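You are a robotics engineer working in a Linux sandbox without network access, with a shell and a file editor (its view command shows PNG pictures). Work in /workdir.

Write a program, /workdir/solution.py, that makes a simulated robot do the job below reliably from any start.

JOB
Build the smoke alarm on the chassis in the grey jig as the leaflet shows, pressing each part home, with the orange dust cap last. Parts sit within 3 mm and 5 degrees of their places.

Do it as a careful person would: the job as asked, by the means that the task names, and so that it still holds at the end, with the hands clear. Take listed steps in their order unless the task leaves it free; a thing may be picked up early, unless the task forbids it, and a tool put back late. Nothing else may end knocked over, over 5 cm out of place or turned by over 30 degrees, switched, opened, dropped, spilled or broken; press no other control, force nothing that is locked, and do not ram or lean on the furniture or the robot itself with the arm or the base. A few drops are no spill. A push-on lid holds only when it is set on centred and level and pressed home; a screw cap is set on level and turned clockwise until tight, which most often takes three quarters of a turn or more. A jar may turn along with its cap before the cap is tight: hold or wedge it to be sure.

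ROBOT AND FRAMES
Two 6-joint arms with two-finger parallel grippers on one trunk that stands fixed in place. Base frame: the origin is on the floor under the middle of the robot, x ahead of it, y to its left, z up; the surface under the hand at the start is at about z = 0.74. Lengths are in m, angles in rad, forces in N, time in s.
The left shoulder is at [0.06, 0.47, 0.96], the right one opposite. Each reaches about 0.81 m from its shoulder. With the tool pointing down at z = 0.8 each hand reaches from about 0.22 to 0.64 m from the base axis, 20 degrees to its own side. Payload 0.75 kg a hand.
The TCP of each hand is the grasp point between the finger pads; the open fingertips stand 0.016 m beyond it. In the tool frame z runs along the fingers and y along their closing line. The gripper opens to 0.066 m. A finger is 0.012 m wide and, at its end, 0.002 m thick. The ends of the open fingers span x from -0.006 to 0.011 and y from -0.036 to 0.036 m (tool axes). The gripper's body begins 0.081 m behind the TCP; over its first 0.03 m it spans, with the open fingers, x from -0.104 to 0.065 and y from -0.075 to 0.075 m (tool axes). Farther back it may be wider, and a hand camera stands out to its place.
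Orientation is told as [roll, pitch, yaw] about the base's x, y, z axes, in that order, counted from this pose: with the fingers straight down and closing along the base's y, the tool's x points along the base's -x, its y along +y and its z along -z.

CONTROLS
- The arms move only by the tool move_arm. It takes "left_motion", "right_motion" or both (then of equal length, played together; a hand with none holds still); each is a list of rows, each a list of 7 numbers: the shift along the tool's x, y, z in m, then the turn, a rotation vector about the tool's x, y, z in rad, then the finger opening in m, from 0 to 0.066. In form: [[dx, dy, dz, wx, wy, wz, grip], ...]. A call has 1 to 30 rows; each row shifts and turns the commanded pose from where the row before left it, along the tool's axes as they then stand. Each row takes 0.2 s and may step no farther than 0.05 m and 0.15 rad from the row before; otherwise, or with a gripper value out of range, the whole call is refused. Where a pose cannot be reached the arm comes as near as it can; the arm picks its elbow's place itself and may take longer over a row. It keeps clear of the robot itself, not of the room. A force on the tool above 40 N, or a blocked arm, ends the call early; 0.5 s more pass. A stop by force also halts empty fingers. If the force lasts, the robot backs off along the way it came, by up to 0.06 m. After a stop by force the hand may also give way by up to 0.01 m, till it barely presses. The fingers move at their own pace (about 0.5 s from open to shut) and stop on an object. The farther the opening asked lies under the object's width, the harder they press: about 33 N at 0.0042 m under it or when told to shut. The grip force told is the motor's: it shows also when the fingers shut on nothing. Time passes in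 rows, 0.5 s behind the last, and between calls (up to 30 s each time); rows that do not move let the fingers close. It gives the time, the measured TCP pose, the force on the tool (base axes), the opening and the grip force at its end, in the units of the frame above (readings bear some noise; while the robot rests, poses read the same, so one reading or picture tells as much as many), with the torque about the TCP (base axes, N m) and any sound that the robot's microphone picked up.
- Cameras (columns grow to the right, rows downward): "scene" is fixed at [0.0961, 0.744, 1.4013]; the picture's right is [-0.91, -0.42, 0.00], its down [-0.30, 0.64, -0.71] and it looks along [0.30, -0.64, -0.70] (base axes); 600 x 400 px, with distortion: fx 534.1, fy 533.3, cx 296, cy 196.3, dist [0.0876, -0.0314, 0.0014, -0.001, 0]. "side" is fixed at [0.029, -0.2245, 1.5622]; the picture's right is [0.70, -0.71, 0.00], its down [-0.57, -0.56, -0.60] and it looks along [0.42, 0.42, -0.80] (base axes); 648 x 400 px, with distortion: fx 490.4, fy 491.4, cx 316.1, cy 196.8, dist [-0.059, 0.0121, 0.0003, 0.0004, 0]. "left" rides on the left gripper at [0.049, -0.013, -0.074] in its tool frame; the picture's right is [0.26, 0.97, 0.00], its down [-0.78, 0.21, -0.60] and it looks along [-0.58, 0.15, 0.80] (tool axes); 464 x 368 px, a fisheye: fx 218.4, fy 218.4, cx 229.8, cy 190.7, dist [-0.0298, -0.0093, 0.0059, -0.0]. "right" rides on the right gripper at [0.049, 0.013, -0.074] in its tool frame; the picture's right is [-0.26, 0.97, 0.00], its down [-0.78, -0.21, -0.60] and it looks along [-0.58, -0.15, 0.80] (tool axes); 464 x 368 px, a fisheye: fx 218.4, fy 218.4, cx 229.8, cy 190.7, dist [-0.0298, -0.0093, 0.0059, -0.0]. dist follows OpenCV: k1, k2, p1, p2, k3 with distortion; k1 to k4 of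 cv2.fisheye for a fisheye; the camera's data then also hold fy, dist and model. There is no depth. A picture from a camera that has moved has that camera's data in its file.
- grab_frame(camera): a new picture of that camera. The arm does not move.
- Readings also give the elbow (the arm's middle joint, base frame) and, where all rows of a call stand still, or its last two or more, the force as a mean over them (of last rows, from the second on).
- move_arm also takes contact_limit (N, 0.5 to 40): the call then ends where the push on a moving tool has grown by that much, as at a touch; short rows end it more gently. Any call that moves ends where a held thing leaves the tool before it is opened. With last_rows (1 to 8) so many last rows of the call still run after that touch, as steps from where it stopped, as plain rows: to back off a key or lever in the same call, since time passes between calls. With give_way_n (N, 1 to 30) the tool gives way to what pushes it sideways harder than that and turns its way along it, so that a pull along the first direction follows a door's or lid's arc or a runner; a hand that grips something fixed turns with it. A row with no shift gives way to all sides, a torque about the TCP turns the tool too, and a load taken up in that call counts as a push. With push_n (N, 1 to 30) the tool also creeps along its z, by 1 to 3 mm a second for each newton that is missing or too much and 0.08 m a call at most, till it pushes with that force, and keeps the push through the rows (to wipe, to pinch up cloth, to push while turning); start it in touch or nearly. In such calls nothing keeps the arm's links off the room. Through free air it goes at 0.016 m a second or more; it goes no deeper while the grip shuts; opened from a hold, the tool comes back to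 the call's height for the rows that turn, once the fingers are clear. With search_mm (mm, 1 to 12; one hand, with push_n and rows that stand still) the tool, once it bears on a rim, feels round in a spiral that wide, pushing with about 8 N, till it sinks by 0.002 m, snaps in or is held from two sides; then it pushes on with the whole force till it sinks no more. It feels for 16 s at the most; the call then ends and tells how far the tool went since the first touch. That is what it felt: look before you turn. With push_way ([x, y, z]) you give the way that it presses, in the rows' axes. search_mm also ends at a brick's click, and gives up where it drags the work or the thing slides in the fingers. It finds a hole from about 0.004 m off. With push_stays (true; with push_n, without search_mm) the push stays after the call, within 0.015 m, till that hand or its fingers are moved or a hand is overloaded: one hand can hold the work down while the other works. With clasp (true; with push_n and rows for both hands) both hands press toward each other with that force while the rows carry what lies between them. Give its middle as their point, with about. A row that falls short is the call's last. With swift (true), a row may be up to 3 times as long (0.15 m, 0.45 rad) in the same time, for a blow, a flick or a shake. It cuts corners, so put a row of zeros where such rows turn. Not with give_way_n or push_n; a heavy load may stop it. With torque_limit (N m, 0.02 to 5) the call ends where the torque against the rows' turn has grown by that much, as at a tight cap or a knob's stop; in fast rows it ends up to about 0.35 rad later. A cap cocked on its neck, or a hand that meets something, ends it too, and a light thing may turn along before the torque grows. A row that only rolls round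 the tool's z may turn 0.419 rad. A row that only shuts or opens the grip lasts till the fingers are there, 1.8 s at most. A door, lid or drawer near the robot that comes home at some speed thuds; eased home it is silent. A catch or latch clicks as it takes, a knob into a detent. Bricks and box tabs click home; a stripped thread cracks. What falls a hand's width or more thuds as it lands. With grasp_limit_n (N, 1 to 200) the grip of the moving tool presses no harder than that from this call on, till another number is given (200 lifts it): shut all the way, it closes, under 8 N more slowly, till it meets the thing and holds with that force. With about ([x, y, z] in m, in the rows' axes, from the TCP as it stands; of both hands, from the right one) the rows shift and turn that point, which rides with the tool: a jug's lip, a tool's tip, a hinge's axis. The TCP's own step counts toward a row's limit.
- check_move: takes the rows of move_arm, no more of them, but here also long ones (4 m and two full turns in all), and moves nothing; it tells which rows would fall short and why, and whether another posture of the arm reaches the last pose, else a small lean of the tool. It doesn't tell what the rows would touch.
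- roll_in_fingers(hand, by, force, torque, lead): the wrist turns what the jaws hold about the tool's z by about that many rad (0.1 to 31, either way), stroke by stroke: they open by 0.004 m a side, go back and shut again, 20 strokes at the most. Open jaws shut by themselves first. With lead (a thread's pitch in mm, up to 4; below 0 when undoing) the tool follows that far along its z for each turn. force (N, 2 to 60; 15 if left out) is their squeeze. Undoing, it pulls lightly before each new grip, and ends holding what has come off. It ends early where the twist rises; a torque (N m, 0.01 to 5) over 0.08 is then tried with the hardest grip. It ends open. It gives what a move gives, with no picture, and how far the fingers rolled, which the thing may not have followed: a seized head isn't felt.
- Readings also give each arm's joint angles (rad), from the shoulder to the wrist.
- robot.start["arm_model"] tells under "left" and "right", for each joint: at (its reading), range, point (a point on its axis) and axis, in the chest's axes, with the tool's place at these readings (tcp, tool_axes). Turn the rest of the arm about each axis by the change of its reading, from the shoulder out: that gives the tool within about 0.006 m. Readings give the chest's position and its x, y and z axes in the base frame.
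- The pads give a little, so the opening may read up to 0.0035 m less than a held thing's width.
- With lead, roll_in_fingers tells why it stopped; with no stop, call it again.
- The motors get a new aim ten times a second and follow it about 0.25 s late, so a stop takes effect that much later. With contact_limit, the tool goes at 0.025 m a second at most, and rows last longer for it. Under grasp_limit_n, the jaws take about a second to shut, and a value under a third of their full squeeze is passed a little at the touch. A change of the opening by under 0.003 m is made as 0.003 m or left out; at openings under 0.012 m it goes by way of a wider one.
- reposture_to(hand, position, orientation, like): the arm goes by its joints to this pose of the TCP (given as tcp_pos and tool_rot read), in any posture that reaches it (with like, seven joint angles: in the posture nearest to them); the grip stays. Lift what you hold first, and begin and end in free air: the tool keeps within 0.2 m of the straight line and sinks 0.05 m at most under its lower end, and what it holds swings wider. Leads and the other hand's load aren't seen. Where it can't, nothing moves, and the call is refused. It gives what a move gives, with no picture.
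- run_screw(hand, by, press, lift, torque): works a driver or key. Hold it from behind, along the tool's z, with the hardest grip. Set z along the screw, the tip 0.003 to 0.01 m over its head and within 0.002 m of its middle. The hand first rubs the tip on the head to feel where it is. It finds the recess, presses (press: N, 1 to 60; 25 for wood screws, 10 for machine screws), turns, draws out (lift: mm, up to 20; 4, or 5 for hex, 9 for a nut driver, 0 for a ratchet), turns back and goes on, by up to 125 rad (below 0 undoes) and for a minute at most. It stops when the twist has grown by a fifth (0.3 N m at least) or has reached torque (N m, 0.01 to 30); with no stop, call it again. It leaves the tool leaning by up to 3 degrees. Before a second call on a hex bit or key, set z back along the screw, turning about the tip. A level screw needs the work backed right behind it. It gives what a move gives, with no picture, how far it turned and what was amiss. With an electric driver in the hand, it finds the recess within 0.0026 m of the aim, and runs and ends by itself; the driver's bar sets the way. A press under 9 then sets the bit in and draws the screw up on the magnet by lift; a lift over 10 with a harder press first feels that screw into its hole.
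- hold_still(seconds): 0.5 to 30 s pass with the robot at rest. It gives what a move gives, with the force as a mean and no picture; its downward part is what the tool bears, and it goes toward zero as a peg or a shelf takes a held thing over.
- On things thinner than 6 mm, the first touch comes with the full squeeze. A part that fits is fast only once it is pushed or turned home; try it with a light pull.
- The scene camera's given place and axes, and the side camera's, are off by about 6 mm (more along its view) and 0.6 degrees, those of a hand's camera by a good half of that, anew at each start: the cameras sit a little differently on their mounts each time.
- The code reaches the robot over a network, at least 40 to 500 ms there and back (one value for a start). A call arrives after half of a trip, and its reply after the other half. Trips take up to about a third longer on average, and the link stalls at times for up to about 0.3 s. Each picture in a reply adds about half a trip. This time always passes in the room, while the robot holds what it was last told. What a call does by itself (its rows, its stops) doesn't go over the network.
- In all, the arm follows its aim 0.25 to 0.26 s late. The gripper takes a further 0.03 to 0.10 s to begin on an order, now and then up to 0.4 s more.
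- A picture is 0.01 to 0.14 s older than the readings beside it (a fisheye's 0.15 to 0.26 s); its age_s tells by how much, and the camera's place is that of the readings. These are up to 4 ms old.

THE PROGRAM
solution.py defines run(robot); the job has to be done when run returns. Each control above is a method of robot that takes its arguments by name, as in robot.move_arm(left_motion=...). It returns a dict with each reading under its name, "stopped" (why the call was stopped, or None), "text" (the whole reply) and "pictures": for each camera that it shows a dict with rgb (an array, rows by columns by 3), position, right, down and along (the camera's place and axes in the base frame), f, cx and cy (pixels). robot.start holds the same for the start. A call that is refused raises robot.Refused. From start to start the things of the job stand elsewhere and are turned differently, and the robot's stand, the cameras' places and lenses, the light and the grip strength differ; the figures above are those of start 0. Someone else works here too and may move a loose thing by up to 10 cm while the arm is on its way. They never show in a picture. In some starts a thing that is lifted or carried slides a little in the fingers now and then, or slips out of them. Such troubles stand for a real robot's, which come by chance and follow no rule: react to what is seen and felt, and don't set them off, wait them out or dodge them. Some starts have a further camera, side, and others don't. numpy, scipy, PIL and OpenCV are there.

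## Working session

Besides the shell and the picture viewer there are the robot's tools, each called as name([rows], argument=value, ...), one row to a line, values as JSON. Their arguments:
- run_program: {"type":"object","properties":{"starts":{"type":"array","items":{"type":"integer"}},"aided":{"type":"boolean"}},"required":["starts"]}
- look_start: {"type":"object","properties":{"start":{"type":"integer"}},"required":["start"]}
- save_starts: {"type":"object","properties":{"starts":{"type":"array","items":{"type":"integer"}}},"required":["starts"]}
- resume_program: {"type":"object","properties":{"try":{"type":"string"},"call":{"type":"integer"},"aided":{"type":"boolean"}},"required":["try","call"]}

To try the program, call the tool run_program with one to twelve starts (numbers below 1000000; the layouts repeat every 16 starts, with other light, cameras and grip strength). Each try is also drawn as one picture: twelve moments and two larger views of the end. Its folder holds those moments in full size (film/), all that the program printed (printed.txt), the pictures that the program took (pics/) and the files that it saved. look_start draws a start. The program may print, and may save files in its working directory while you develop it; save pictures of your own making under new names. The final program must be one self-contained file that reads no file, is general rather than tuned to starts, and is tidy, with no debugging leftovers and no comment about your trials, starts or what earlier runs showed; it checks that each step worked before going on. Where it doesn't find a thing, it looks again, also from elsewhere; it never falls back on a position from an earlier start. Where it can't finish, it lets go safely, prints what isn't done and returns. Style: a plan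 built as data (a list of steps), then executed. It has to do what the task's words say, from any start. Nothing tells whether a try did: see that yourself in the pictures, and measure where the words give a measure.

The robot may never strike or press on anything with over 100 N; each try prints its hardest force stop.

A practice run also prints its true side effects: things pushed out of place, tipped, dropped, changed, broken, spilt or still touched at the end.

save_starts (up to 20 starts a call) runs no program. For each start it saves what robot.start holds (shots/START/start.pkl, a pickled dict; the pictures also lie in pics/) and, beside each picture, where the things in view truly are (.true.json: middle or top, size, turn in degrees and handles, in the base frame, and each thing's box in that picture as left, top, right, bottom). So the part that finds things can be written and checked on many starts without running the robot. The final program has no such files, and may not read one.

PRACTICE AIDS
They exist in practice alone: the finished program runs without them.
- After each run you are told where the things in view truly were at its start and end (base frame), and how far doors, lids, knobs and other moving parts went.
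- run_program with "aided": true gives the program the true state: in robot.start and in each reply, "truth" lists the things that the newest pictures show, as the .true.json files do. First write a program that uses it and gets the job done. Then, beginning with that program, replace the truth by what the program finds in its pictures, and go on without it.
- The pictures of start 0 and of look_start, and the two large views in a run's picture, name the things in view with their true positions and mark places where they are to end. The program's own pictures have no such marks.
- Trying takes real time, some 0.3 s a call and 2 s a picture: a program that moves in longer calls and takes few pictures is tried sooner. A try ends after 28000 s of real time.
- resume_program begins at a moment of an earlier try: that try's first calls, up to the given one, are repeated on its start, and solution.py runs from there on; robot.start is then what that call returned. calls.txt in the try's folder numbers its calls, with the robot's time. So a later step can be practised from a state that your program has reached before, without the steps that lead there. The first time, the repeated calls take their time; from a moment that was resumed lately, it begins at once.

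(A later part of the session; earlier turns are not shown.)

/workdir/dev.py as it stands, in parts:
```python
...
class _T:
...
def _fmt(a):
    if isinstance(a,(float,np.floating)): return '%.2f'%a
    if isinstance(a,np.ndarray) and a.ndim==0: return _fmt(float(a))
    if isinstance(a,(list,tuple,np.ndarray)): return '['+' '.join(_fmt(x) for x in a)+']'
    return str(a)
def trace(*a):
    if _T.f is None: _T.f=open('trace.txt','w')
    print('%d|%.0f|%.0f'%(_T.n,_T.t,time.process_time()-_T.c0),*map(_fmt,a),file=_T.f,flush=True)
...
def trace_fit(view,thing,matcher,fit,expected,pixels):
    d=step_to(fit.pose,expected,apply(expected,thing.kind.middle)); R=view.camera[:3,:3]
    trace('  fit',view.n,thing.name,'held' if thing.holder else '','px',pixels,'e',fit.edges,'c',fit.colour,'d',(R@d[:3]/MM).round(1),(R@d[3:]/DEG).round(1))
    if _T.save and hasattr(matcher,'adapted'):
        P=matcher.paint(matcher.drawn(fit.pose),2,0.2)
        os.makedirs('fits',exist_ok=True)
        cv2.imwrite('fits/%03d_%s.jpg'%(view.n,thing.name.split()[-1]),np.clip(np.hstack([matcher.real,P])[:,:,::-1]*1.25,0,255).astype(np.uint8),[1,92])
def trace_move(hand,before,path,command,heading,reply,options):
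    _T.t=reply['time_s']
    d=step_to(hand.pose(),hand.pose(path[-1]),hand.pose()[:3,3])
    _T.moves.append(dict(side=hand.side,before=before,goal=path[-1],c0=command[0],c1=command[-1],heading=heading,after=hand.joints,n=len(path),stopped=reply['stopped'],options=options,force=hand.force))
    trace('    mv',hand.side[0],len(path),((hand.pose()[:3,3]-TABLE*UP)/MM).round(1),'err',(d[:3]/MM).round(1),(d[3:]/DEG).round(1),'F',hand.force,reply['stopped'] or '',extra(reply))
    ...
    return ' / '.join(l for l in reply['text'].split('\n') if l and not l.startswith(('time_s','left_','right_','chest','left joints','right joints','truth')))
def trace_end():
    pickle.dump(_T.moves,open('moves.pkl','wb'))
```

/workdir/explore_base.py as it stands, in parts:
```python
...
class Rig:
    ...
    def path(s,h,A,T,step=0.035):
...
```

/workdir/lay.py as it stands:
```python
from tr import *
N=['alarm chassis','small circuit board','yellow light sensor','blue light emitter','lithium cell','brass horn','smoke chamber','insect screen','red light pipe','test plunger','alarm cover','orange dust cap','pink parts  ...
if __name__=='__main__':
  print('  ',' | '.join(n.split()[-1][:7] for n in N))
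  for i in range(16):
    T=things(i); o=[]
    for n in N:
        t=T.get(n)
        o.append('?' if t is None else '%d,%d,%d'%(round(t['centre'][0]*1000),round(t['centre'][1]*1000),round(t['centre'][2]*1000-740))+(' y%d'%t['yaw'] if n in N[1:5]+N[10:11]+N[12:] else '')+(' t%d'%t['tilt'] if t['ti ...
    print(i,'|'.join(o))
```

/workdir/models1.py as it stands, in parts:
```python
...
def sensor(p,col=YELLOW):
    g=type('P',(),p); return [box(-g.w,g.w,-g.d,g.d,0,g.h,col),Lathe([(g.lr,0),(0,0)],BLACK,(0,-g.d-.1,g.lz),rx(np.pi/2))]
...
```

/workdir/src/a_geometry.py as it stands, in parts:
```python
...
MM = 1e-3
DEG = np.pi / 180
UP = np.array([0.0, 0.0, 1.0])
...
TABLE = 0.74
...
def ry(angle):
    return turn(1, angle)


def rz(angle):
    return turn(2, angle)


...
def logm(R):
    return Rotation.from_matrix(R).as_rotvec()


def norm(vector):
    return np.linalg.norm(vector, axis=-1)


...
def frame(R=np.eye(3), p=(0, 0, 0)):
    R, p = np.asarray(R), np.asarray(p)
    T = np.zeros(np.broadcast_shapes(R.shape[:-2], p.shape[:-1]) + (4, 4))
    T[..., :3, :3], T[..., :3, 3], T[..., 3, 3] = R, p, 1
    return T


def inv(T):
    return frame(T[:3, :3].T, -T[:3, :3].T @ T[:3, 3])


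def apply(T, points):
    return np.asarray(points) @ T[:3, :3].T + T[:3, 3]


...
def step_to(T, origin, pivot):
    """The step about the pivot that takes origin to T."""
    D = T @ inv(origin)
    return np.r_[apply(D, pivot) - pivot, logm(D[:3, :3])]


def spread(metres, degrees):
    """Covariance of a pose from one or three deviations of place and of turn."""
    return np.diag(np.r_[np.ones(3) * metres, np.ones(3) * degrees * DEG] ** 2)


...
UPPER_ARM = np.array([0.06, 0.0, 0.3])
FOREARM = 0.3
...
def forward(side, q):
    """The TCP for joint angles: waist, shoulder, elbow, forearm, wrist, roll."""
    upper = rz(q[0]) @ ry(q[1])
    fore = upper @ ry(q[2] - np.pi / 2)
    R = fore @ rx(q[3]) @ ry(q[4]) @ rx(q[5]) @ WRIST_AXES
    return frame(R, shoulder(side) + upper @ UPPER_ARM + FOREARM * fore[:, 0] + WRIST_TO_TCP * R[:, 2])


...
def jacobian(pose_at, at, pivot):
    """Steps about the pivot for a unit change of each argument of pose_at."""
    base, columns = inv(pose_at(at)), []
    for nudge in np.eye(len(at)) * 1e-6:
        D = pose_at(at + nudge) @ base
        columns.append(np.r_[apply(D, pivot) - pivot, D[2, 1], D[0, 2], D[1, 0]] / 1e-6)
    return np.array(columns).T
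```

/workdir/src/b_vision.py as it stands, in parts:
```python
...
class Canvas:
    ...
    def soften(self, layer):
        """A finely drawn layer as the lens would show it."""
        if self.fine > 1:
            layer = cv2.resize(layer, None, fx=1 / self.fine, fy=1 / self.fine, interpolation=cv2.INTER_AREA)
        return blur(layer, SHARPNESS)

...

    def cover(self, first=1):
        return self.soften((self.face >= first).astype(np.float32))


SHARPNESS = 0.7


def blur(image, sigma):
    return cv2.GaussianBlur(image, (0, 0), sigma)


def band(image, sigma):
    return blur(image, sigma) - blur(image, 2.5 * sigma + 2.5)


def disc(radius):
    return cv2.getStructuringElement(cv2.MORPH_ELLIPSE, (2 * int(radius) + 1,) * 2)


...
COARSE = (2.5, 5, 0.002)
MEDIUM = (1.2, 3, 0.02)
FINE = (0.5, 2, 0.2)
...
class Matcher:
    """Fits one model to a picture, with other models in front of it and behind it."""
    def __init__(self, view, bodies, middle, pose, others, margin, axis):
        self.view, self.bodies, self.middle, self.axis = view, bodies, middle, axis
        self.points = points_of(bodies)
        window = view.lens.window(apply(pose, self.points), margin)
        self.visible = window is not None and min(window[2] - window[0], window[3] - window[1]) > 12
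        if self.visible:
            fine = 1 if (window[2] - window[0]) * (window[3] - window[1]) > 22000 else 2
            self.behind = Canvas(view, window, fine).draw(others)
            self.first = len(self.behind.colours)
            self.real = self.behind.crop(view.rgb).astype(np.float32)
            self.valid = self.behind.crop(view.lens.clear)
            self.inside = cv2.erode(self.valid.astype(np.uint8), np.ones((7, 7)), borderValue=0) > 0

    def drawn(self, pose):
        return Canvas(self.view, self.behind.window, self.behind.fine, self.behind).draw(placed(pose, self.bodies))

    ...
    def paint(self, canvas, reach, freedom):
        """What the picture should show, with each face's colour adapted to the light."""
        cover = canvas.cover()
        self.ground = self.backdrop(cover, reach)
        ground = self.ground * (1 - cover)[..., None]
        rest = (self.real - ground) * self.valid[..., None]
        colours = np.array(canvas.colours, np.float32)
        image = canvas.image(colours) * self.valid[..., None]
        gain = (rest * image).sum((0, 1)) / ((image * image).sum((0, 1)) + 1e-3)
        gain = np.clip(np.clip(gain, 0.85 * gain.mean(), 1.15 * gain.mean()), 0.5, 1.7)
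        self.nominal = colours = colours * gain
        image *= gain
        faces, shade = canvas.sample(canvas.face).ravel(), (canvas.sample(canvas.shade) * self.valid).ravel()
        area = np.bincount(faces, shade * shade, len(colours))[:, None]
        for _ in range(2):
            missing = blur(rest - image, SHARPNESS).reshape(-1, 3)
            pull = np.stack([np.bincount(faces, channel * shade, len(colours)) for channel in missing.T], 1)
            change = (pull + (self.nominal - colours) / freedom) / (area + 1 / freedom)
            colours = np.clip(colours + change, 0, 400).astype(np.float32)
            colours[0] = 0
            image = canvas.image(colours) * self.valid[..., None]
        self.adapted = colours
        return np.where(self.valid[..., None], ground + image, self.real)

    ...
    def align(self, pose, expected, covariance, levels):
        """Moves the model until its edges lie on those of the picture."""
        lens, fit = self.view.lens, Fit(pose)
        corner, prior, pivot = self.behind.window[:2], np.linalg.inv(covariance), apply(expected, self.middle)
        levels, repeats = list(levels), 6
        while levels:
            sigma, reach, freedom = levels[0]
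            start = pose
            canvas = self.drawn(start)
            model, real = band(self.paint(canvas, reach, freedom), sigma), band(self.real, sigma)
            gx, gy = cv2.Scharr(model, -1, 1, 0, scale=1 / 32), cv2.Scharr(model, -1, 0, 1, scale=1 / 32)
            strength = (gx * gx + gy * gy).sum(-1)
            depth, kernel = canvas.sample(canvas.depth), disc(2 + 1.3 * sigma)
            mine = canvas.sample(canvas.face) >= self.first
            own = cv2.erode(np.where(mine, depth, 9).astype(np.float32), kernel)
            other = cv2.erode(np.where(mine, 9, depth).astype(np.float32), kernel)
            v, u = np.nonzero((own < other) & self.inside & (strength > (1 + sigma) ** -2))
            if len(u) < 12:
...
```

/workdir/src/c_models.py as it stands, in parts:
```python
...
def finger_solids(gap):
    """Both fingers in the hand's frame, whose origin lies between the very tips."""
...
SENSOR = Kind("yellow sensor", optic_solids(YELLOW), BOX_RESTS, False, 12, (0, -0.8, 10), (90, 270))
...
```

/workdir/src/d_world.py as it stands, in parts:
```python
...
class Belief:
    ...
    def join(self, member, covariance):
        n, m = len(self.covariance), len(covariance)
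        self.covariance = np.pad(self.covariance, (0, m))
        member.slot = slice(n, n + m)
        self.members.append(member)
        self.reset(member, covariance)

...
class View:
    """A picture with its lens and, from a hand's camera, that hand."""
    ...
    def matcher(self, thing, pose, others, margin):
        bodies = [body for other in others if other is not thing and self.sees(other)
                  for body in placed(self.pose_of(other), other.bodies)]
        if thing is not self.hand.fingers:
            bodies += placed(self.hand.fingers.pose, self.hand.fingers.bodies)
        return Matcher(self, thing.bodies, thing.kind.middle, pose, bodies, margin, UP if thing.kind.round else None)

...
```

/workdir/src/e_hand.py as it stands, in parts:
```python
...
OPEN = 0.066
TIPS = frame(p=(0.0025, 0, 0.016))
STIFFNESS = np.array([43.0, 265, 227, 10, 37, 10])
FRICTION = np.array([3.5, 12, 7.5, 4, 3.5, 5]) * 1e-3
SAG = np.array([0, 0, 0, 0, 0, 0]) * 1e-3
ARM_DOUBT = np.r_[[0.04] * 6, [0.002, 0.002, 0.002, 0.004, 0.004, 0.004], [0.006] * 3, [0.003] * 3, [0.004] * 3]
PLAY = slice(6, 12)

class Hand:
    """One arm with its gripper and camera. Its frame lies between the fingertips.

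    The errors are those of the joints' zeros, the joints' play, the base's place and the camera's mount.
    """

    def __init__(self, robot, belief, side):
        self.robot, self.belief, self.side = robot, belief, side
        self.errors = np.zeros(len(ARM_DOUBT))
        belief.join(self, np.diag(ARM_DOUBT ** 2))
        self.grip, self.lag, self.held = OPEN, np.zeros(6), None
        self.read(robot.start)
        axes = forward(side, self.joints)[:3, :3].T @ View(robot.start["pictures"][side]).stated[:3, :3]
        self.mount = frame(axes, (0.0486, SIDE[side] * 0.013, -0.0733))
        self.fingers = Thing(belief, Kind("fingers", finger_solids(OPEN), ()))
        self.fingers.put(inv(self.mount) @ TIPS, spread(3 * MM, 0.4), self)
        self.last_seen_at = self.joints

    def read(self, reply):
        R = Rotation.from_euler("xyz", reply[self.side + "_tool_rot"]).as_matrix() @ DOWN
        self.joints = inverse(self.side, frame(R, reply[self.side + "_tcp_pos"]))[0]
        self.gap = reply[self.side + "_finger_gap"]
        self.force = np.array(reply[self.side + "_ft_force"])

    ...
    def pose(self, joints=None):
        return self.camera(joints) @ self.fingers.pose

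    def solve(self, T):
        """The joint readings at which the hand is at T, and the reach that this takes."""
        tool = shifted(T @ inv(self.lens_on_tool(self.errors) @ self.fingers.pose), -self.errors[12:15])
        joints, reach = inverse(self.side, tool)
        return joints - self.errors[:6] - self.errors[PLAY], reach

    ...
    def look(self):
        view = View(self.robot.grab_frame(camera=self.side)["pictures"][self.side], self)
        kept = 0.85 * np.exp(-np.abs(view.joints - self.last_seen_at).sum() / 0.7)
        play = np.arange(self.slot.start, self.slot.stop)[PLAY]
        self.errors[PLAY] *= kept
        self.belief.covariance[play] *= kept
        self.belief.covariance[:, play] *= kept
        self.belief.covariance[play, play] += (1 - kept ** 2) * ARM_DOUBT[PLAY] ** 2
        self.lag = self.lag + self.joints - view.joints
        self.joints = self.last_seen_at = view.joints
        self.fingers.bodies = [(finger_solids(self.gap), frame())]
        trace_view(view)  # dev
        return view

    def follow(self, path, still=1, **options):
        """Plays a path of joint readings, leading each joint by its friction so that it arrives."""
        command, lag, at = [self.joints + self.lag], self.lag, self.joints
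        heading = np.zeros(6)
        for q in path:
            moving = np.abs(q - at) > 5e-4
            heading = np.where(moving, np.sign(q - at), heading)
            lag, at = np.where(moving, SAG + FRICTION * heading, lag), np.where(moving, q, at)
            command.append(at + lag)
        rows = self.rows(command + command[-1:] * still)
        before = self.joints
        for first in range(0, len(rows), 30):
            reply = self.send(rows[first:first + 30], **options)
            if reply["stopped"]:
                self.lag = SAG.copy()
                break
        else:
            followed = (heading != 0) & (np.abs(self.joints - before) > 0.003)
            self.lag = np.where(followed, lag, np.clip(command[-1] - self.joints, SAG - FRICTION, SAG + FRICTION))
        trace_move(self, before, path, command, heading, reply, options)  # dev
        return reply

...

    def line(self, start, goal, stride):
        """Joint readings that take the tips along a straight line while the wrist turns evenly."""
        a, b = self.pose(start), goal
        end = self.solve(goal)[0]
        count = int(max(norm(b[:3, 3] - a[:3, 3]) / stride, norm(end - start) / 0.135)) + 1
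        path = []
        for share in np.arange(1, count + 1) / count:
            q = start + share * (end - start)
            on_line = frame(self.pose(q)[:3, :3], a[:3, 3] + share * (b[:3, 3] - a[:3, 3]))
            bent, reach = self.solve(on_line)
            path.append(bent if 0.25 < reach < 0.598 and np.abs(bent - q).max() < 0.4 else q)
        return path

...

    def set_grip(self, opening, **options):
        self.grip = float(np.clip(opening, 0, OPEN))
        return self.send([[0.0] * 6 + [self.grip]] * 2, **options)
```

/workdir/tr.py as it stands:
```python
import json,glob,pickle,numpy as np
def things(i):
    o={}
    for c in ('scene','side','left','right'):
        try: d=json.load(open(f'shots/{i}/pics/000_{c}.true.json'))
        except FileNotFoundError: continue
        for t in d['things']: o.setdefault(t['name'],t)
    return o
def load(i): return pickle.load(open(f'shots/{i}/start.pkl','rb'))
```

View /workdir/v/a.png

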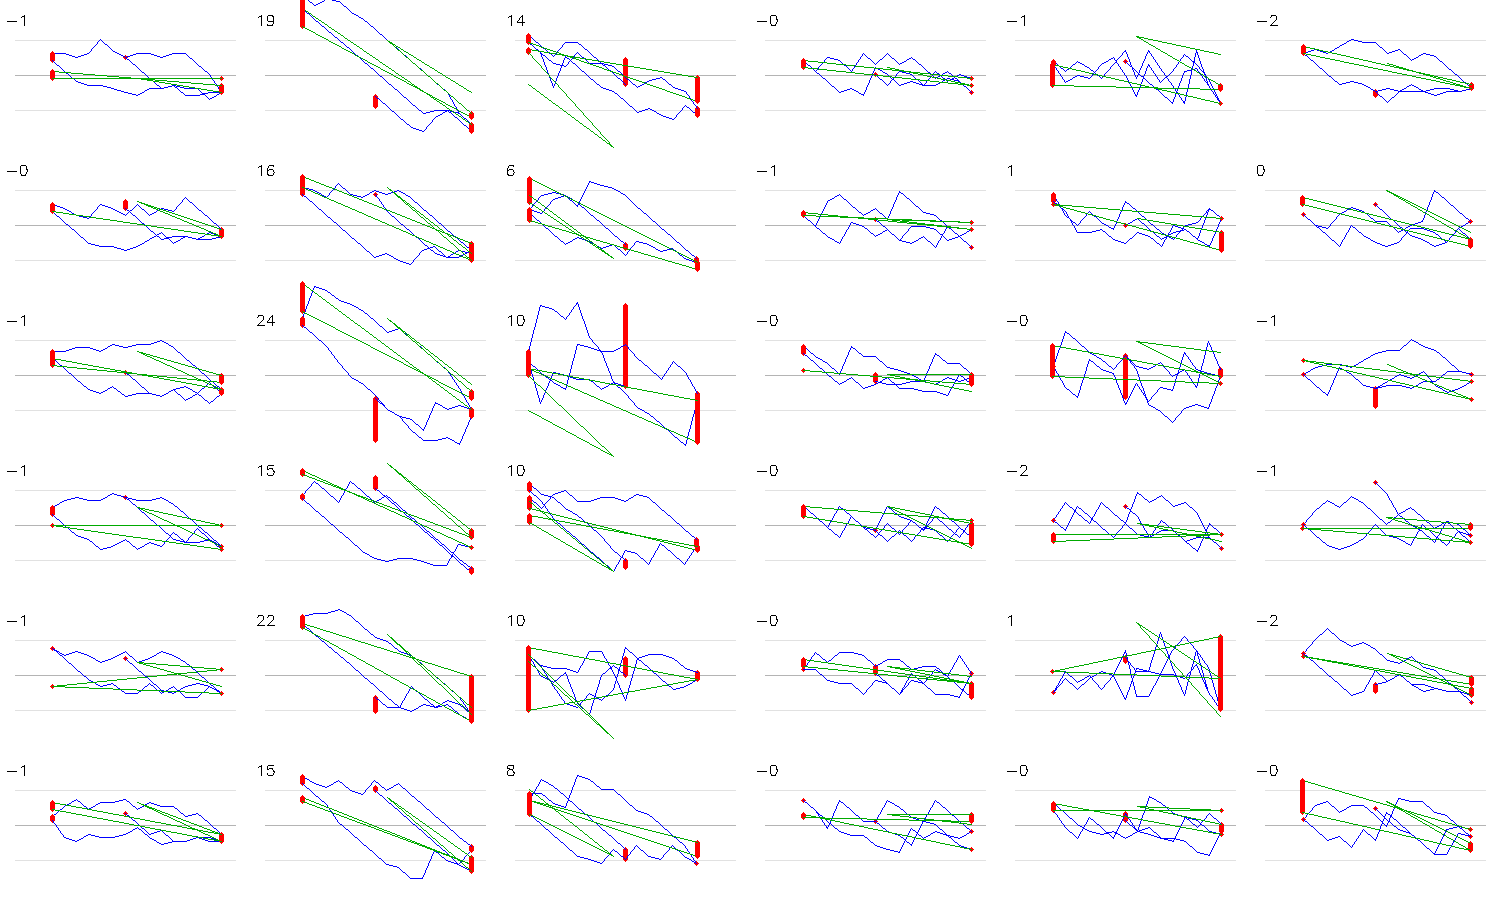

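```bash
cd /workdir; grep -v '  fit' runs/008_start11/trace.txt | cut -c1-200 | sed -n '/^22|/,/^28|/p'; cat > t9.py <<'E'
import pickle,sys,numpy as np,glob
sys.path.insert(0,'src')
from a_geometry import *
np.set_printoptions(precision=1,suppress=True,linewidth=190)
for f in sorted(glob.glob('runs/009_*/log.pkl')):
    L=pickle.load(open(f,'rb'))
    for k in (0,1):
        A=[l for l in L if l['tag'][0]==k]; R=rz(A[0]['cmd'][0]).T
        print(f,k,'holds',*[R@(forward('left',b['q'])-forward('left',a['q']))[:3,3]*1e3 for a,b in zip(A,A[1:]) if b['tag'][1]=='hold'])
        print('     big',*[R@(forward('left',b['q'])-forward('left',b['cmd']))[:3,3]*1e3 for b in A if b['tag'][1]=='step' and abs(b['tag'][2])>1])
E
python t9.py
```

```text
22|108|12 in hand [-0.04 -0.26 0.77] [0.27 -0.01 -0.96]
22|108|12 OFFSET [-2.80 1.84 24.22] [0.13 0.63 -0.36]
22|110|12     mv l 2 [467.50 122.80 48.00] err [2.40 -0.30 2.80] [-0.40 -0.40 0.70] F [-0.40 0.20 2.00]  
23|110|12 in hand [0.13 -0.31 0.30] [0.28 -0.01 -0.96]
23|110|12 OFFSET [3.15 -0.25 18.76] [0.47 -0.30 0.54]
23|112|12     mv l 2 [465.20 122.80 38.80] err [0.20 -0.20 -0.90] [0.40 -0.10 -0.20] F [1.80 -1.90 2.40]  
24|112|12 in hand [0.09 -0.25 0.37] [0.27 -0.01 -0.96]
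24|112|12 OFFSET [0.45 -0.35 10.06] [-0.05 -0.46 -0.19]
24|115|12     mv l 7 [466.00 122.20 31.00] err [0.80 -0.70 5.20] [-0.30 -0.10 -0.30] F [0.60 1.00 2.20] stopped in row 8 (left hand): the force on the tool changed by as much as was asked; the command
25|115|13 in hand [-0.12 -0.19 0.73] [0.26 -0.02 -0.96]
25|115|13 OFFSET [0.21 -0.40 2.34] [-1.10 0.18 0.01]
25|115|13 search [5.00 -3.30 8.10] None the left tool went since the first touch: [-0.0008, 0.0025, -0.0007]
26|115|13 in hand [0.07 -0.16 0.65] [0.26 -0.03 -0.97]
26|115|13 OFFSET [0.08 0.34 2.22] [-2.61 -0.89 -0.18]
26|138|13     mv l 5 [457.90 130.60 55.20] err [-3.70 3.70 -9.40] [0.70 0.80 0.10] F [0.00 0.10 -3.60]  
27|138|14 AFTER circuit board [-0.53 -0.55 2.98] [-1.11 -1.13 2.47]
27|138|14 TRUTH circuit board [470.00 91.00 29.00] -88.00 0
27|142|14     mv l 9 [256.90 130.10 61.80] err [2.90 2.30 2.20] [0.10 -0.90 -0.20] F [2.80 -3.90 -2.70]  
28|142|15 recognise yellow sensor [0.71 0.64 0.58 0.57 0.56] [[0.94 0.97] [0.94 0.97] [0.94 0.98] [0.87 0.64]]
runs/009_start0/log.pkl 0 holds [ 0.8 -0.2  0.1] [ 0.   0.4 -0.4] [ 0.3 -0.3  0.9] [ 0.1  0.9 -1. ] [-0.8 -1.1  0.2] [-0.1  0.6 -0. ]
     big [ -4.4   1.1 -23.2] [ -4.   -2.4 -10.8] [ -3.3  -0.6 -15.8] [ -4.2  -4.  -11.2]
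runs/009_start0/log.pkl 1 holds [-0.6 -0.1 -0.3] [1.  0.4 0.1] [-0.4 -0.3  0. ] [0.8 0.3 0.3] [-0.7 -0.7  0.5] [0.6 0.7 0.5]
     big [-1.4  1.9 -9.3] [-6.3 -2.1 -6.5] [-2.6  2.5 -9.2] [-6.2 -1.4 -6.1]
runs/009_start11/log.pkl 0 holds [ 1.6 -0.2  0.3] [0.5 0.4 0.2] [ 0.1 -0.3  0.5] [ 0.4  0.8 -0.2] [ 0.1 -1.1  1.3] [ 0.   1.2 -0.1]
     big [ -4.1   2.2 -26.1] [ -3.2  -2.3 -13.3] [ -2.9   3.3 -19.4] [ -2.7  -4.  -10.9]
runs/009_start11/log.pkl 1 holds [-0.6 -0.   0.4] [ 0.6  0.4 -0.4] [-0.6 -0.3 -0.1] [0.9 0.5 0.4] [-0.5 -0.7 -0.2] [0.5 1.  0.2]
     big [ -2.9   0.8 -11.3] [-5.4 -1.8 -7.4] [ -2.3   2.4 -11.4] [-6.1 -3.8 -8.3]
runs/009_start13/log.pkl 0 holds [ 0.9 -0.1  0.3] [-0.2  0.5 -0.5] [ 0.  -0.4  0.7] [-1.5  1.2 -1.9] [0.1 0.1 0.8] [0.4 0.5 0.1]
     big [ -5.4  -1.  -23.5] [ -4.4  -0.4 -10.3] [ -4.   2. -16.] [ -2.4  -2.8 -11.3]
runs/009_start13/log.pkl 1 holds [-0.7  0.  -0.4] [0.7 1.  0.4] [-0.7 -0.5  0. ] [0.7 0.7 0.1] [-0.6 -0.7 -0.2] [0.8 0.5 0.1]
     big [-3.1  2.3 -8.2] [-6.5 -1.7 -4.7] [-3.1  2.4 -8.4] [-6.8 -1.8 -5. ]
```

```bash
cd /workdir; cat sheet.py; ls runs/008_start13/fits | tail -32 | tr '\n' ' '; grep 'fit .*yellow' runs/008_start13/trace.txt | cut -c1-150; python - <<'E'
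import cv2,glob,numpy as np
F=sorted(glob.glob('runs/008_start13/fits/*sensor.jpg'))
I=[cv2.imread(f) for f in F][:12]
I=[cv2.resize(i,None,fx=240/i.shape[0],fy=240/i.shape[0],interpolation=cv2.INTER_CUBIC) for i in I]
I=[cv2.resize(i,(500,240)) for i in I]
while len(I)%3: I.append(I[0]*0)
cv2.imwrite('v/a.png',np.vstack([np.hstack(I[k:k+3]) for k in range(0,len(I),3)]))
E
```

```text
import cv2,numpy as np,sys
def sheet(ims,cols=3,scale=1,out='v/a.png',labels=None):
    ims=[cv2.imread(i) if isinstance(i,str) else i for i in ims]
    ims=[cv2.resize(i,None,fx=scale,fy=scale,interpolation=cv2.INTER_CUBIC) if scale!=1 else i.copy() for i in ims]
    H=max(i.shape[0] for i in ims);W=max(i.shape[1] for i in ims)
    rows=(len(ims)+cols-1)//cols
    o=np.zeros((rows*H,cols*W,3),np.uint8)
    for k,i in enumerate(ims):
        if labels: cv2.putText(i,str(labels[k]),(3,14),0,0.5,(0,255,255),1)
        o[k//cols*H:k//cols*H+i.shape[0],k%cols*W:k%cols*W+i.shape[1]]=i
    cv2.imwrite(out,o)
if __name__=='__main__':
    sheet(sys.argv[3:],int(sys.argv[1]),float(sys.argv[2]),labels=[a.split('/')[-1][:-4] for a in sys.argv[3:]])
020_board.jpg 021_board.jpg 022_board.jpg 022_chassis.jpg 023_board.jpg 023_chassis.jpg 024_board.jpg 024_chassis.jpg 025_board.jpg 025_chassis.jpg 026_board.jpg 026_chassis.jpg 027_board.jpg 027_chassis.jpg 029_sensor.jpg 030_sensor.jpg 031_sensor.jpg 032_sensor.jpg 033_sensor.jpg 034_sensor.jpg 035_chassis.jpg 035_sensor.jpg 036_chassis.jpg 036_sensor.jpg 037_chassis.jpg 037_sensor.jpg 038_chassis.jpg 038_sensor.jpg 039_chassis.jpg 039_sensor.jpg 040_chassis.jpg 040_sensor.jpg 29|151|15   fit 29 yellow sensor  px 6.55 e 0.94 c 0.91 d [2.10 0.50 1.40] [2.80 10.40 1.00]
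30|156|16   fit 30 yellow sensor  px 4.31 e 0.92 c 0.92 d [1.70 1.10 -1.20] [-0.30 -0.70 -0.20]
31|158|16   fit 31 yellow sensor  px 2.97 e 0.93 c 0.87 d [1.00 -0.10 -0.20] [-0.70 -0.50 -0.10]
32|160|16   fit 32 yellow sensor  px 2.71 e 0.95 c 0.81 d [0.70 0.20 0.20] [-0.90 -2.40 0.40]
33|160|16   fit 33 yellow sensor held px 2.37 e 0.94 c 0.74 d [0.40 -0.00 0.80] [1.30 -0.30 0.40]
34|163|16   fit 34 yellow sensor held px 1.68 e 0.89 c 0.88 d [-0.10 -0.10 0.10] [0.20 0.30 -1.40]
35|172|16   fit 35 yellow sensor held px 1.64 e 0.87 c 0.95 d [-0.90 0.20 1.90] [0.50 2.90 0.20]
36|174|17   fit 36 yellow sensor held px 1.65 e 0.92 c 0.92 d [-0.50 0.20 1.50] [0.40 -0.10 0.10]
37|176|17   fit 37 yellow sensor held px 1.63 e 0.88 c 0.91 d [-0.20 0.20 1.10] [-0.20 -0.90 0.20]
38|177|17   fit 38 yellow sensor held px 1.62 e 0.81 c 0.90 d [-0.40 0.80 2.60] [1.00 -1.80 -1.30]
39|177|18   fit 39 yellow sensor held px 1.63 e 0.85 c 0.91 d [0.40 -0.40 -1.30] [-0.30 -0.80 1.70]
40|200|18   fit 40 yellow sensor  px 4.42 e 0.60 c 0.54 d [4.30 0.80 0.10] [-1.90 -2.50 -0.90]
```

View /workdir/v/a.png

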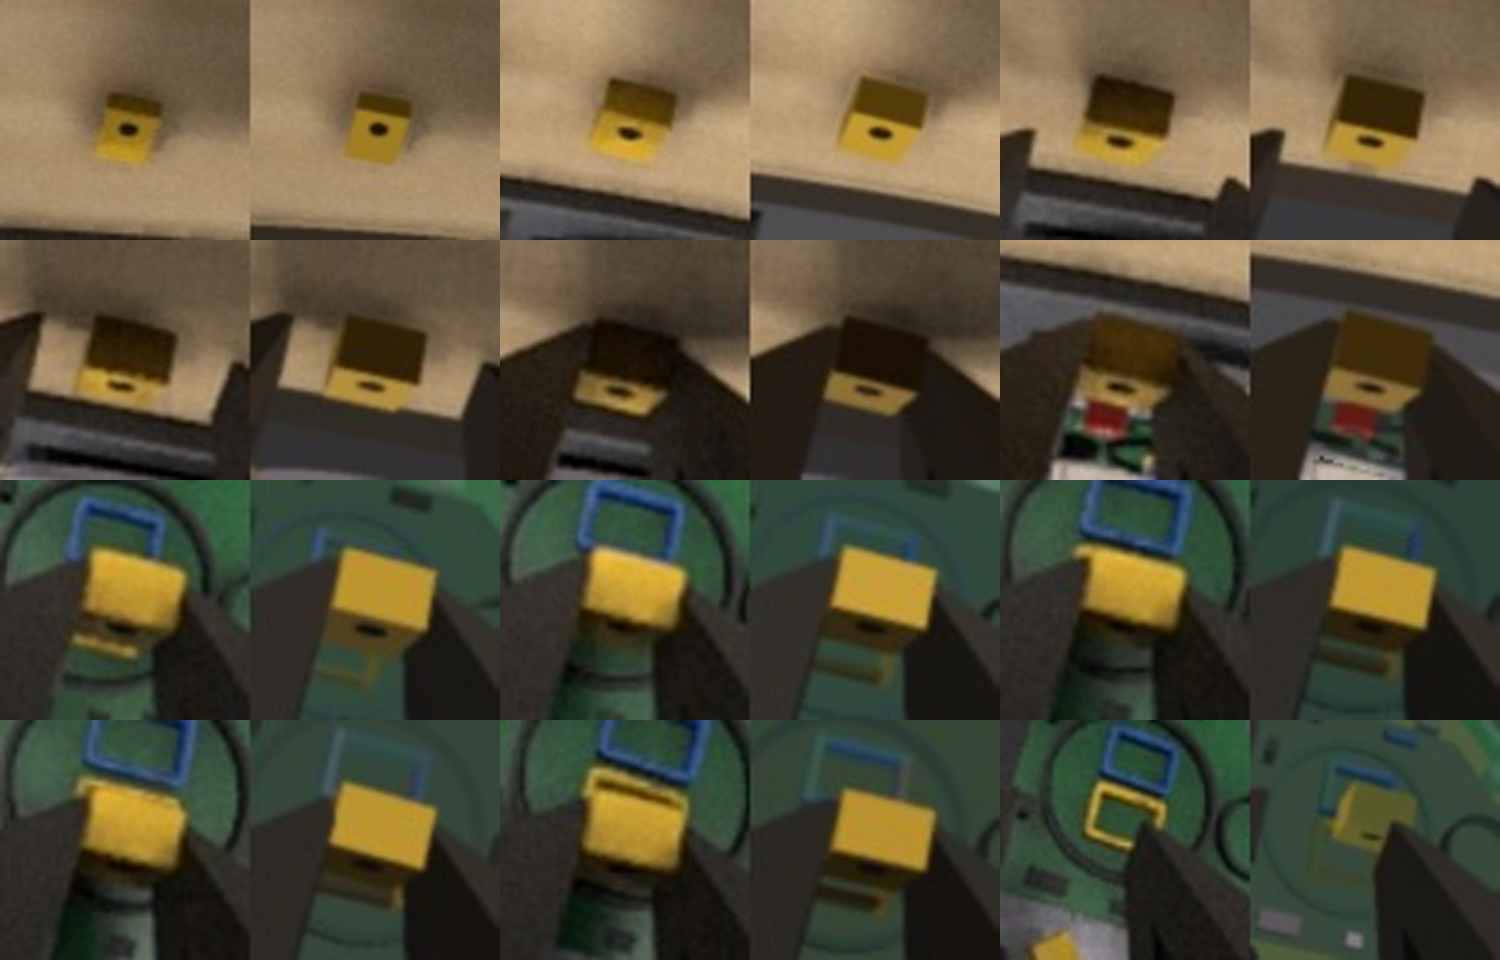

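```bash
cd /workdir; ls runs/008_start13/pics | sed -n '1,3p;60,90p' | tr '\n' ' '; cat runs/008_start13/pics/$(ls runs/008_start13/pics | grep left.json | tail -1); echo; grep 'fingers' runs/008_start13/trace.txt | cut -c1-150
```

```text
000_left.json 000_left.png 000_right.json 078_left.png 081_left.json 081_left.png 084_left.json 084_left.png 087_left.json 087_left.png 089_left.json 089_left.png 092_left.json 092_left.png 094_left.json 094_left.png 096_left.json 096_left.png 098_left.json 098_left.png 100_left.json 100_left.png 104_left.json 104_left.png 106_left.json 106_left.png 108_left.json 108_left.png 110_left.json 110_left.png 113_left.json 113_left.png 116_left.json 116_left.png {"position": [0.4731, 0.1659, 0.8851], "right": [0.1585, -0.966, 0.2043], "down": [-0.9623, -0.1974, -0.1872], "along": [0.2211, -0.167, -0.9609], "f": 218.4, "cx": 229.8, "cy": 190.7, "fy": 218.4, "dist": [-0.0298, -0.0093, 0.0059, -0.0], "model": "fisheye", "age_s": 0.204}
1|7|1   fit 1 fingers held px 12.44 e 0.82 c 0.99 d [1.90 -0.30 1.20] [0.30 -0.20 -0.20]
2|7|1   fit 2 fingers held px 1.02 e 0.80 c 0.99 d [0.00 0.10 0.10] [-0.10 -0.00 -0.40]
3|7|2   fit 3 fingers held px 0.75 e 0.77 c 0.99 d [-0.00 -0.10 -0.00] [0.00 -0.10 0.00]
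3|7|2 fingers left [50.30 -13.44 -72.26]
4|7|2   fit 4 fingers held px 12.44 e 0.73 c 0.99 d [-5.80 1.90 4.00] [-0.50 0.20 -0.50]
5|7|3   fit 5 fingers held px 1.06 e 0.68 c 0.99 d [-0.10 0.10 0.00] [0.10 -0.00 -0.20]
6|7|3   fit 6 fingers held px 0.77 e 0.69 c 0.98 d [-0.10 -0.00 0.20] [0.30 0.10 -0.00]
6|7|3 fingers right [43.87 8.83 -69.05]
```

```bash
cd /workdir; cat > t10.py <<'E'
import sys,json,glob,numpy as np
sys.path.insert(0,'src')
from d_world import *
import b_vision
from PIL import Image
np.set_printoptions(precision=2,suppress=True,linewidth=190)
from e_hand import TIPS
P=sorted(glob.glob('runs/008_start13/pics/*_left.png'))[-8:-2]
def pic(f):
    d=json.load(open(f[:-3]+'json')); d['rgb']=np.array(Image.open(f).convert('RGB')); return d
s=json.load(open('start0/pics/000_left.json'))
axes=np.array([[.26,.97,0],[-.78,.21,-.6],[-.58,.15,.8]]).T; axes=Rotation.from_matrix(axes).as_matrix()
F=inv(frame(axes,np.array([50.3,-13.44,-72.26])*MM))@TIPS
for g in (1,1.6,2.2):
    out=[]
    for f in P:
        p=pic(f); p['rgb']=100*(p['rgb']/100.)**g/g
        v=View(p)
        def col(S):
            import copy; S=[copy.copy(x) for x in S]
            for x in S: x.colours=[tuple(100*(np.array(c)/100.)**g/g*(1)) for c in x.colours]
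            return S
        R=np.array([[0,.71,.71],[1,0,0],[0,.71,-.71]]); R=R if np.linalg.det(R)>0 else R*[-1,1,1]
        best=None
        for R in (R,R*[-1,-1,1]):
            R=Rotation.from_matrix(R).as_matrix()
            T=F@frame(R,np.array([0.2,0,-1.4])*MM-R@np.array(SENSOR.pinch)*MM)
            m=Matcher(v,[(col(SENSOR.solids),frame())],SENSOR.middle,T,[(col(finger_solids(.0108)),F)],14,None)
            fit=m.align(T,T,spread(5*MM,8),[COARSE,MEDIUM,FINE,FINE])
            if best is None or fit.edges>best.edges: best=fit
        out.append(apply(inv(F)@best.pose,np.array(SENSOR.pinch)*MM)/MM); print(g,f[-12:],out[-1],'%.2f'%best.edges,(inv(F)@best.pose)[:3,2])
E
python t10.py
```

```text
1 098_left.png [-0.41  0.21 -1.36] 0.95 [ 0.71 -0.01 -0.7 ]
1 100_left.png [-1.11  0.37 -0.31] 0.88 [ 0.71  0.   -0.7 ]
1 104_left.png [ 0.69 -0.48 -4.1 ] 0.88 [ 0.76  0.05 -0.65]
1 106_left.png [ 0.67 -0.35 -3.41] 0.92 [ 0.71  0.06 -0.7 ]
1 108_left.png [ 0.85 -0.16 -3.4 ] 0.88 [ 0.69 -0.05 -0.72]
1 110_left.png [ 3.79 -1.97 -8.27] 0.81 [ 0.68  0.13 -0.72]
1.6 098_left.png [-0.46  0.15 -1.32] 0.93 [ 0.71 -0.02 -0.71]
1.6 100_left.png [-0.62  0.2  -1.14] 0.87 [ 0.71  0.   -0.7 ]
1.6 104_left.png [ 0.54 -0.49 -4.01] 0.89 [ 0.76  0.11 -0.63]
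1.6 106_left.png [ 0.24 -0.32 -2.86] 0.92 [ 0.73  0.09 -0.68]
1.6 108_left.png [ 0.37  0.24 -3.  ] 0.88 [ 0.73 -0.12 -0.68]
1.6 110_left.png [ 3.69 -1.83 -8.22] 0.78 [ 0.7   0.06 -0.71]
2.2 098_left.png [-0.52 -0.08 -1.26] 0.89 [ 0.7  -0.06 -0.71]
2.2 100_left.png [-0.28  0.01 -1.76] 0.83 [ 0.7   0.01 -0.71]
2.2 104_left.png [ 0.04 -0.32 -3.15] 0.89 [ 0.77  0.1  -0.63]
2.2 106_left.png [-0.46 -0.22 -1.63] 0.91 [ 0.74  0.13 -0.66]
2.2 108_left.png [ 0.78  0.44 -0.87] 0.87 [ 0.74 -0.12 -0.66]
2.2 110_left.png [ 2.37 -1.18 -5.72] 0.79 [ 0.7   0.03 -0.71]
```

```bash
cd /workdir; python - <<'E'
s=open('src/b_vision.py').read()
s=s.replace('''    def cover(self, first=1):''','''    def light(self, colours):
        return self.soften(np.take(linear(colours), self.face, axis=0) * self.shade[..., None] ** GAMMA)

    def cover(self, first=1):''')
s=s.replace('''SHARPNESS = 0.7
''','''SHARPNESS = 0.7
GAMMA = 2.2
''')
s=s.replace('''def disc(radius):''','''def linear(image):
    return (image / 100) ** GAMMA


def contrast(light, sigma):
    """Band-passed light, scaled like grey levels. Edges stay in place however soft the lens is."""
    level = blur(light, 2.5 * sigma + 2.5)
    return (blur(light, sigma) - level) * (100 / GAMMA) * (level + 0.02) ** (1 / GAMMA - 1)


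def disc(radius):''')
s=s.replace('''        """What the picture should show, with each face's colour adapted to the light."""''','''        """The light that the picture should show, with each face's colour adapted to it."""''')
s=s.replace('''        for _ in range(2):
            missing''','''        for again in (True, False):
            missing''')
s=s.replace('''            image = canvas.image(colours) * self.valid[..., None]
        self.adapted = colours
        return np.where(self.valid[..., None], ground + image, self.real)''','''            if again:
                image = canvas.image(colours) * self.valid[..., None]
        self.adapted = colours
        light = linear(self.ground) * (1 - cover)[..., None] + canvas.light(colours)
        return np.where(self.valid[..., None], np.maximum(light, 0), self.light)''')
s=s.replace('''            self.valid = self.behind.crop''','''            self.light = linear(self.real)
            self.valid = self.behind.crop''')
s=s.replace("band(self.paint(canvas, reach, freedom), sigma), band(self.real, sigma)","contrast(self.paint(canvas, reach, freedom), sigma), contrast(self.light, sigma)")
open('src/b_vision.py','w').write(s)
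s=open('dev.py').read()
s=s.replace("P=matcher.paint(matcher.drawn(fit.pose),2,0.2)","P=100*matcher.paint(matcher.drawn(fit.pose),2,0.2)**(1/GAMMA)")
open('dev.py','w').write(s)
E
sed -i 's/for g in (1,1.6,2.2)/for g in (1,)/' t10.py; python t10.py
```

```text
1 098_left.png [ 0.19 -0.34 -2.45] 0.91 [ 0.7  -0.02 -0.72]
1 100_left.png [-0.03 -0.04 -2.14] 0.81 [ 0.7   0.04 -0.71]
1 104_left.png [ 0.18 -0.48 -3.43] 0.84 [ 0.77  0.13 -0.63]
1 106_left.png [-0.55 -0.15 -1.46] 0.92 [ 0.73  0.11 -0.67]
1 108_left.png [0.46 0.45 0.26] 0.89 [ 0.72 -0.06 -0.69]
1 110_left.png [ 4.05 -1.43 -5.54] 0.79 [ 0.7   0.05 -0.71]
```

```bash
cd /workdir; python - <<'E'
s=open('src/e_hand.py').read()
s=s.replace('''FRICTION = np.array([3.5, 12, 7.5, 4, 3.5, 5]) * 1e-3
SAG = np.array([0, 0, 0, 0, 0, 0]) * 1e-3
''','''LIGHT_JOINTS = [0, 3, 4, 5]
''')
s=s.replace('''

class Hand:''','''

def lead(q, heading):
    """How far the command has to lie from the joints to outweigh gravity, and friction along the heading."""
    elbow = UPPER_ARM @ ry(q[1])[0]
    hand = 0.8 * FOREARM * np.sin(q[1] + q[2]) + 0.06
    sag = np.array([0, 0.005 + 0.0275 * (elbow + hand), 0.03 * hand, 0, 0, 0])
    return (np.array([4.0, 0, 0, 2.5, 2, 4]) * 1e-3 + 0.7 * sag) * heading - sag


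class Hand:''')
s=s.replace('''        self.grip, self.lag, self.held = OPEN, np.zeros(6), None
        self.read(robot.start)
''','''        self.grip, self.held = OPEN, None
        self.read(robot.start)
        self.command, self.bias = self.joints + lead(self.joints, 0), np.zeros(6)
''')
s=s.replace('''        self.lag = self.lag + self.joints - view.joints
''','')
a=s.index('    def follow('); b=s.index('    def line(')
s=s[:a]+'''    def follow(self, path, still=1, free=True):
        """Plays a path of joint readings. In free air, what a joint is left short of is learnt."""
        commands, at, heading = [self.command], self.joints, np.zeros(6)
        for q in path:
            moving = np.abs(q - at) > 6e-4
            heading, at = np.where(moving, np.sign(q - at), heading), np.where(moving, q, at)
            commands.append(np.where(moving, q + lead(q, heading) + self.bias, commands[-1]))
        before = self.joints
        stopped = self.play(commands[1:] + commands[-1:] * still)
        if free and not stopped:
            self.bias += np.where(heading == 0, 0, 1.0 if norm(at - before) > 0.15 else 0.6) * (at - self.joints)
        trace_move(self, before, path, commands, heading, stopped, free)  # dev
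        return not stopped

    def play(self, commands, **options):
        """Sends joint commands as rows; tells why they were stopped, if they were."""
        rows = []
        for a, b in zip([self.command] + commands, commands):
            for pieces in itertools.count(1):
                poses = [forward(self.side, q) for q in np.linspace(a, b, pieces + 1)]
                steps = [inv(A) @ B for A, B in zip(poses, poses[1:])]
                steps = np.array([np.r_[step[:3, 3], logm(step[:3, :3])] for step in steps])
                if norm(steps[:, :3]).max() < 0.049 and norm(steps[:, 3:]).max() < 0.148:
                    break
            rows += [[*map(float, step), self.grip] for step in steps]
        for first in range(0, len(rows), 30):
            reply = self.robot.move_arm(**{self.side + "_motion": rows[first:first + 30]}, **options)
            self.read(reply)
            trace_reply(reply)  # dev
            if reply["stopped"]:
                self.command, self.bias = self.joints, np.zeros(6)
                return reply["stopped"]
        self.command = commands[-1]
        return None

'''+s[b:]
a=s.index('    def set_grip(')
s=s[:a]+'''    def nudge(self, goal, point=(0, 0, 0), still=2, free=True):
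        """A small move that puts a point of the hand's frame where it is at the goal.

        The sideways part is left to the light joints, since shoulder and elbow stick when they turn back.
        """
        now, wanted = self.pose(), apply(goal, point)
        pivot = apply(now, point)
        weights = np.diag([1, 1, 0, 0.01, 0.01, 0.05])
        J = jacobian(self.pose, self.joints, pivot)[:, LIGHT_JOINTS]
        change = np.zeros(6)
        change[LIGHT_JOINTS] = np.linalg.lstsq(weights @ J, weights @ step_to(goal, now, pivot), rcond=None)[0]
        R = self.pose(self.joints + change)[:3, :3]
        end = self.solve(frame(R, wanted - R @ point))[0]
        rows = int(abs(wanted[2] - pivot[2]) / (2.5 * MM)) + 1
        path = [self.joints + (end - self.joints) * k / rows + change * (1 - k / rows) for k in range(1, rows + 1)]
        return self.follow(path, still, free)

    def press(self, force, point=(0, 0, 0)):
        """Pushes down at a point of the hand's frame by commanding the soft joints past it, and eases off."""
        strain = -force * jacobian(self.pose, self.joints, apply(self.pose(), point))[2] / STIFFNESS
        end = self.joints + lead(self.joints, np.tanh(strain / 0.01)) + self.bias + strain
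        self.play(list(np.linspace(self.command, end, 9)[1:]) + [end] * 2)
        trace("press", force, self.force)  # dev
        rest = self.joints + lead(self.joints, 0) + self.bias
        self.play(list(np.linspace(self.command, rest, 4)[1:]))

    def set_grip(self, opening, **options):
        self.grip = float(np.clip(opening, 0, OPEN))
        self.play([self.command] * 2, **options)
'''
open('src/e_hand.py','w').write(s)
s=open('dev.py').read()
a=s.index('def trace_move'); b=s.index('def trace_end')
s=s[:a]+'''def trace_move(hand,before,path,command,heading,stopped,free):
    d=step_to(hand.pose(),hand.pose(path[-1]),hand.pose()[:3,3])
    _T.moves.append(dict(side=hand.side,before=before,goal=path[-1],c0=command[0],c1=command[-1],heading=heading,after=hand.joints,n=len(path),stopped=stopped,free=free,force=hand.force,bias=hand.bias.copy(),held=hand.held and hand.held.name))
    trace('    mv',hand.side[0],len(path),((hand.pose()[:3,3]-TABLE*UP)/MM).round(1),'err',(d[:3]/MM).round(1),(d[3:]/DEG).round(1),'F',hand.force)
def trace_reply(reply):
    _T.t=reply['time_s']; e=extra(reply)
    if e: trace('REPLY',e[:420],[k for k in reply if not k.startswith(('left_','right_','chest','time_s','text','stopped','pictures','truth'))])
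def extra(reply):
    return ' / '.join(l for l in reply['text'].split('\\n') if l and not l.startswith(('time_s','left_','right_','chest','left joints','right joints','truth')))
'''+s[b:]
s=s.replace("if isinstance(a,(float,np.floating)): return '%.2f'%a","if isinstance(a,(float,np.floating)): return ('%.2f'%a).rstrip('0').rstrip('.')")
open('dev.py','w').write(s)
E
grep -n "^def things" -A12 tr.py; python lay.py | cut -c1-230
```

```text
2:def things(i):
3-    o={}
4-    for c in ('scene','side','left','right'):
5-        try: d=json.load(open(f'shots/{i}/pics/000_{c}.true.json'))
6-        except FileNotFoundError: continue
7-        for t in d['things']: o.setdefault(t['name'],t)
8-    return o
9-def load(i): return pickle.load(open(f'shots/{i}/start.pkl','rb'))
   chassis | board | sensor | emitter | cell | horn | chamber | screen | pipe | plunger | cover | cap | holder | rest
0 520,140,18|339,327,21 y-125 t21|617,16,4 y-122 t90|640,128,4 y-4 t90|413,134,8 y162|352,65,7|319,134,13|487,-67,15|418,-73,21|561,250,16|559,332,24 y-91|451,286,10|448,-42,7 y-90|316,306,7 y-94
1 470,90,18|349,-43,22 y-154 t5|414,-142,4 y-172 t90|274,-4,6 y-14 t90|572,-53,8 y172|353,148,7|473,-13,19|451,-83,15|363,-105,21|358,116,16|501,235,24 y-119|349,227,10|392,-72,7 y-87|275,220,7 y-90
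2 470,-10,18|348,13,7 y161|601,69,4 y-77 t90|403,-221,9 y-12 t141|585,-72,8 y-30|595,-145,7|272,-161,19|321,-105,15|351,-184,21|600,-211,16|454,165,24 y-171|345,149,10|382,-154,7 y-93|275,120,7 y-90
3 520,140,18|596,382,7 y-22|500,1,10 y12 t90|300,-70,4 y-42 t90|374,-92,11 y136 t121|635,151,7|445,-41,19|377,-3,15|410,-46,21|616,-84,16|464,299,24 y81|326,162,10|440,-15,7 y-90|325,270,7 y-90
4 520,-60,18|343,7,15 y-76 t11|409,-127,4 y142 t90|309,-100,4 y30 t90|543,-232,14 y-13|553,59,7|604,150,13|611,-170,9|410,-246,21|395,201,16|505,164,24 y-89|442,51,10|440,-215,7 y-90|329,68,7 y-86
5 ?|282,258,21 y-109|374,186,4 y36 t90|561,27,4 y20 t90|350,61,8 y-17|326,-8,13|277,-109,19|444,-149,9|360,-96,21|391,-67,22|475,271,24 y28|288,119,10|390,-65,7 y-90|282,257,7 y-109
6 470,90,18|324,24,11 y-12 t6|457,-40,10 y164 t90|550,-8,4 y28 t90|471,1,15 y0 t2|359,107,7|435,-155,13|546,-111,9|360,-96,21|494,-108,22|423,304,24 y-82|373,182,10|390,-65,7 y-90|275,220,7 y-90
7 470,90,18|292,177,18 y157 t15|510,-18,4 y96 t90|281,54,4 y106 t90|289,-74,14 y-77|567,133,7|360,-115,19|343,82,9|303,-106,21|473,-89,16|520,260,24 y-66|384,333,10|332,-75,7 y-90|261,206,7 y-53
8 520,-60,18|307,-42,7 y-97|299,-206,4 y99 t90|387,-35,4 y148 t90|380,-313,8 y89 t91|326,-136,8 t91|414,22,13|632,-163,9|422,-230,21|397,-93,16|577,119,24 y178|395,96,10|455,-202,7 y-96|325,70,7 y-90
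9 520,-60,18|346,-25,7 y162|429,-307,4 y-55 t90|372,-126,4 y142 t90|685,-217,8 y77|329,-190,13|288,-134,13|358,-296,12 t9|410,-246,21|426,66,16|522,134,24 y64|338,190,10|440,-215,7 y-90|325,70,7 y-90
10 520,40,18|326,193,18 y18 t15|286,-89,4 y133 t90|269,-176,4 y14 t90|546,-58,14 y121|618,75,7|312,53,13|408,67,9|410,-146,21|375,-159,22|590,214,24 y-89|436,227,10|440,-115,7 y-90|291,184,7 y-102
11 470,90,18|361,302,7 y97|236,113,4 y38 t90|337,198,4 y124 t90|373,123,8 y-81|564,156,7|581,40,13|496,-142,13 t13|390,-99,21|320,118,16|547,242,24 y-86|306,56,10|421,-68,7 y-91|275,220,7 y-90
12 520,140,18|313,281,21 y-80|372,93,4 y174 t90|294,-3,4 y-126 t90|297,139,8 y21|517,54,10 t37|489,252,13|562,-88,13 t11|417,-49,21|416,384,16|544,360,24 y10|407,230,10|447,-18,7 y-90|313,280,7 y-80
13 520,140,18|342,131,7 y173|419,124,4 y-101 t90|419,302,4 y-99 t90|281,-40,8 y41|434,-104,7|603,-74,13|411,15,15|410,-46,21|436,225,16|528,314,24 y147|364,375,10|440,-15,7 y-90|325,270,7 y-90
14 520,40,18|281,216,20 y96 t17|324,-15,4 y-64 t90|383,76,4 y-34 t90|380,-109,14 y-65 t119|532,-154,13|604,-153,13|391,13,9|407,-155,21|414,-182,22|563,219,24 y-10|380,208,10|434,-122,7 y-85|289,180,7 y-98
15 470,90,18|374,331,7 y87|547,-86,10 y93 t90|530,-57,10 y-64 t90|566,106,8 y-3|258,49,7|558,53,13|326,34,9|406,-105,21|357,141,16|503,245,24 y-52|381,216,10|437,-75,7 y-91|275,220,7 y-90
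```

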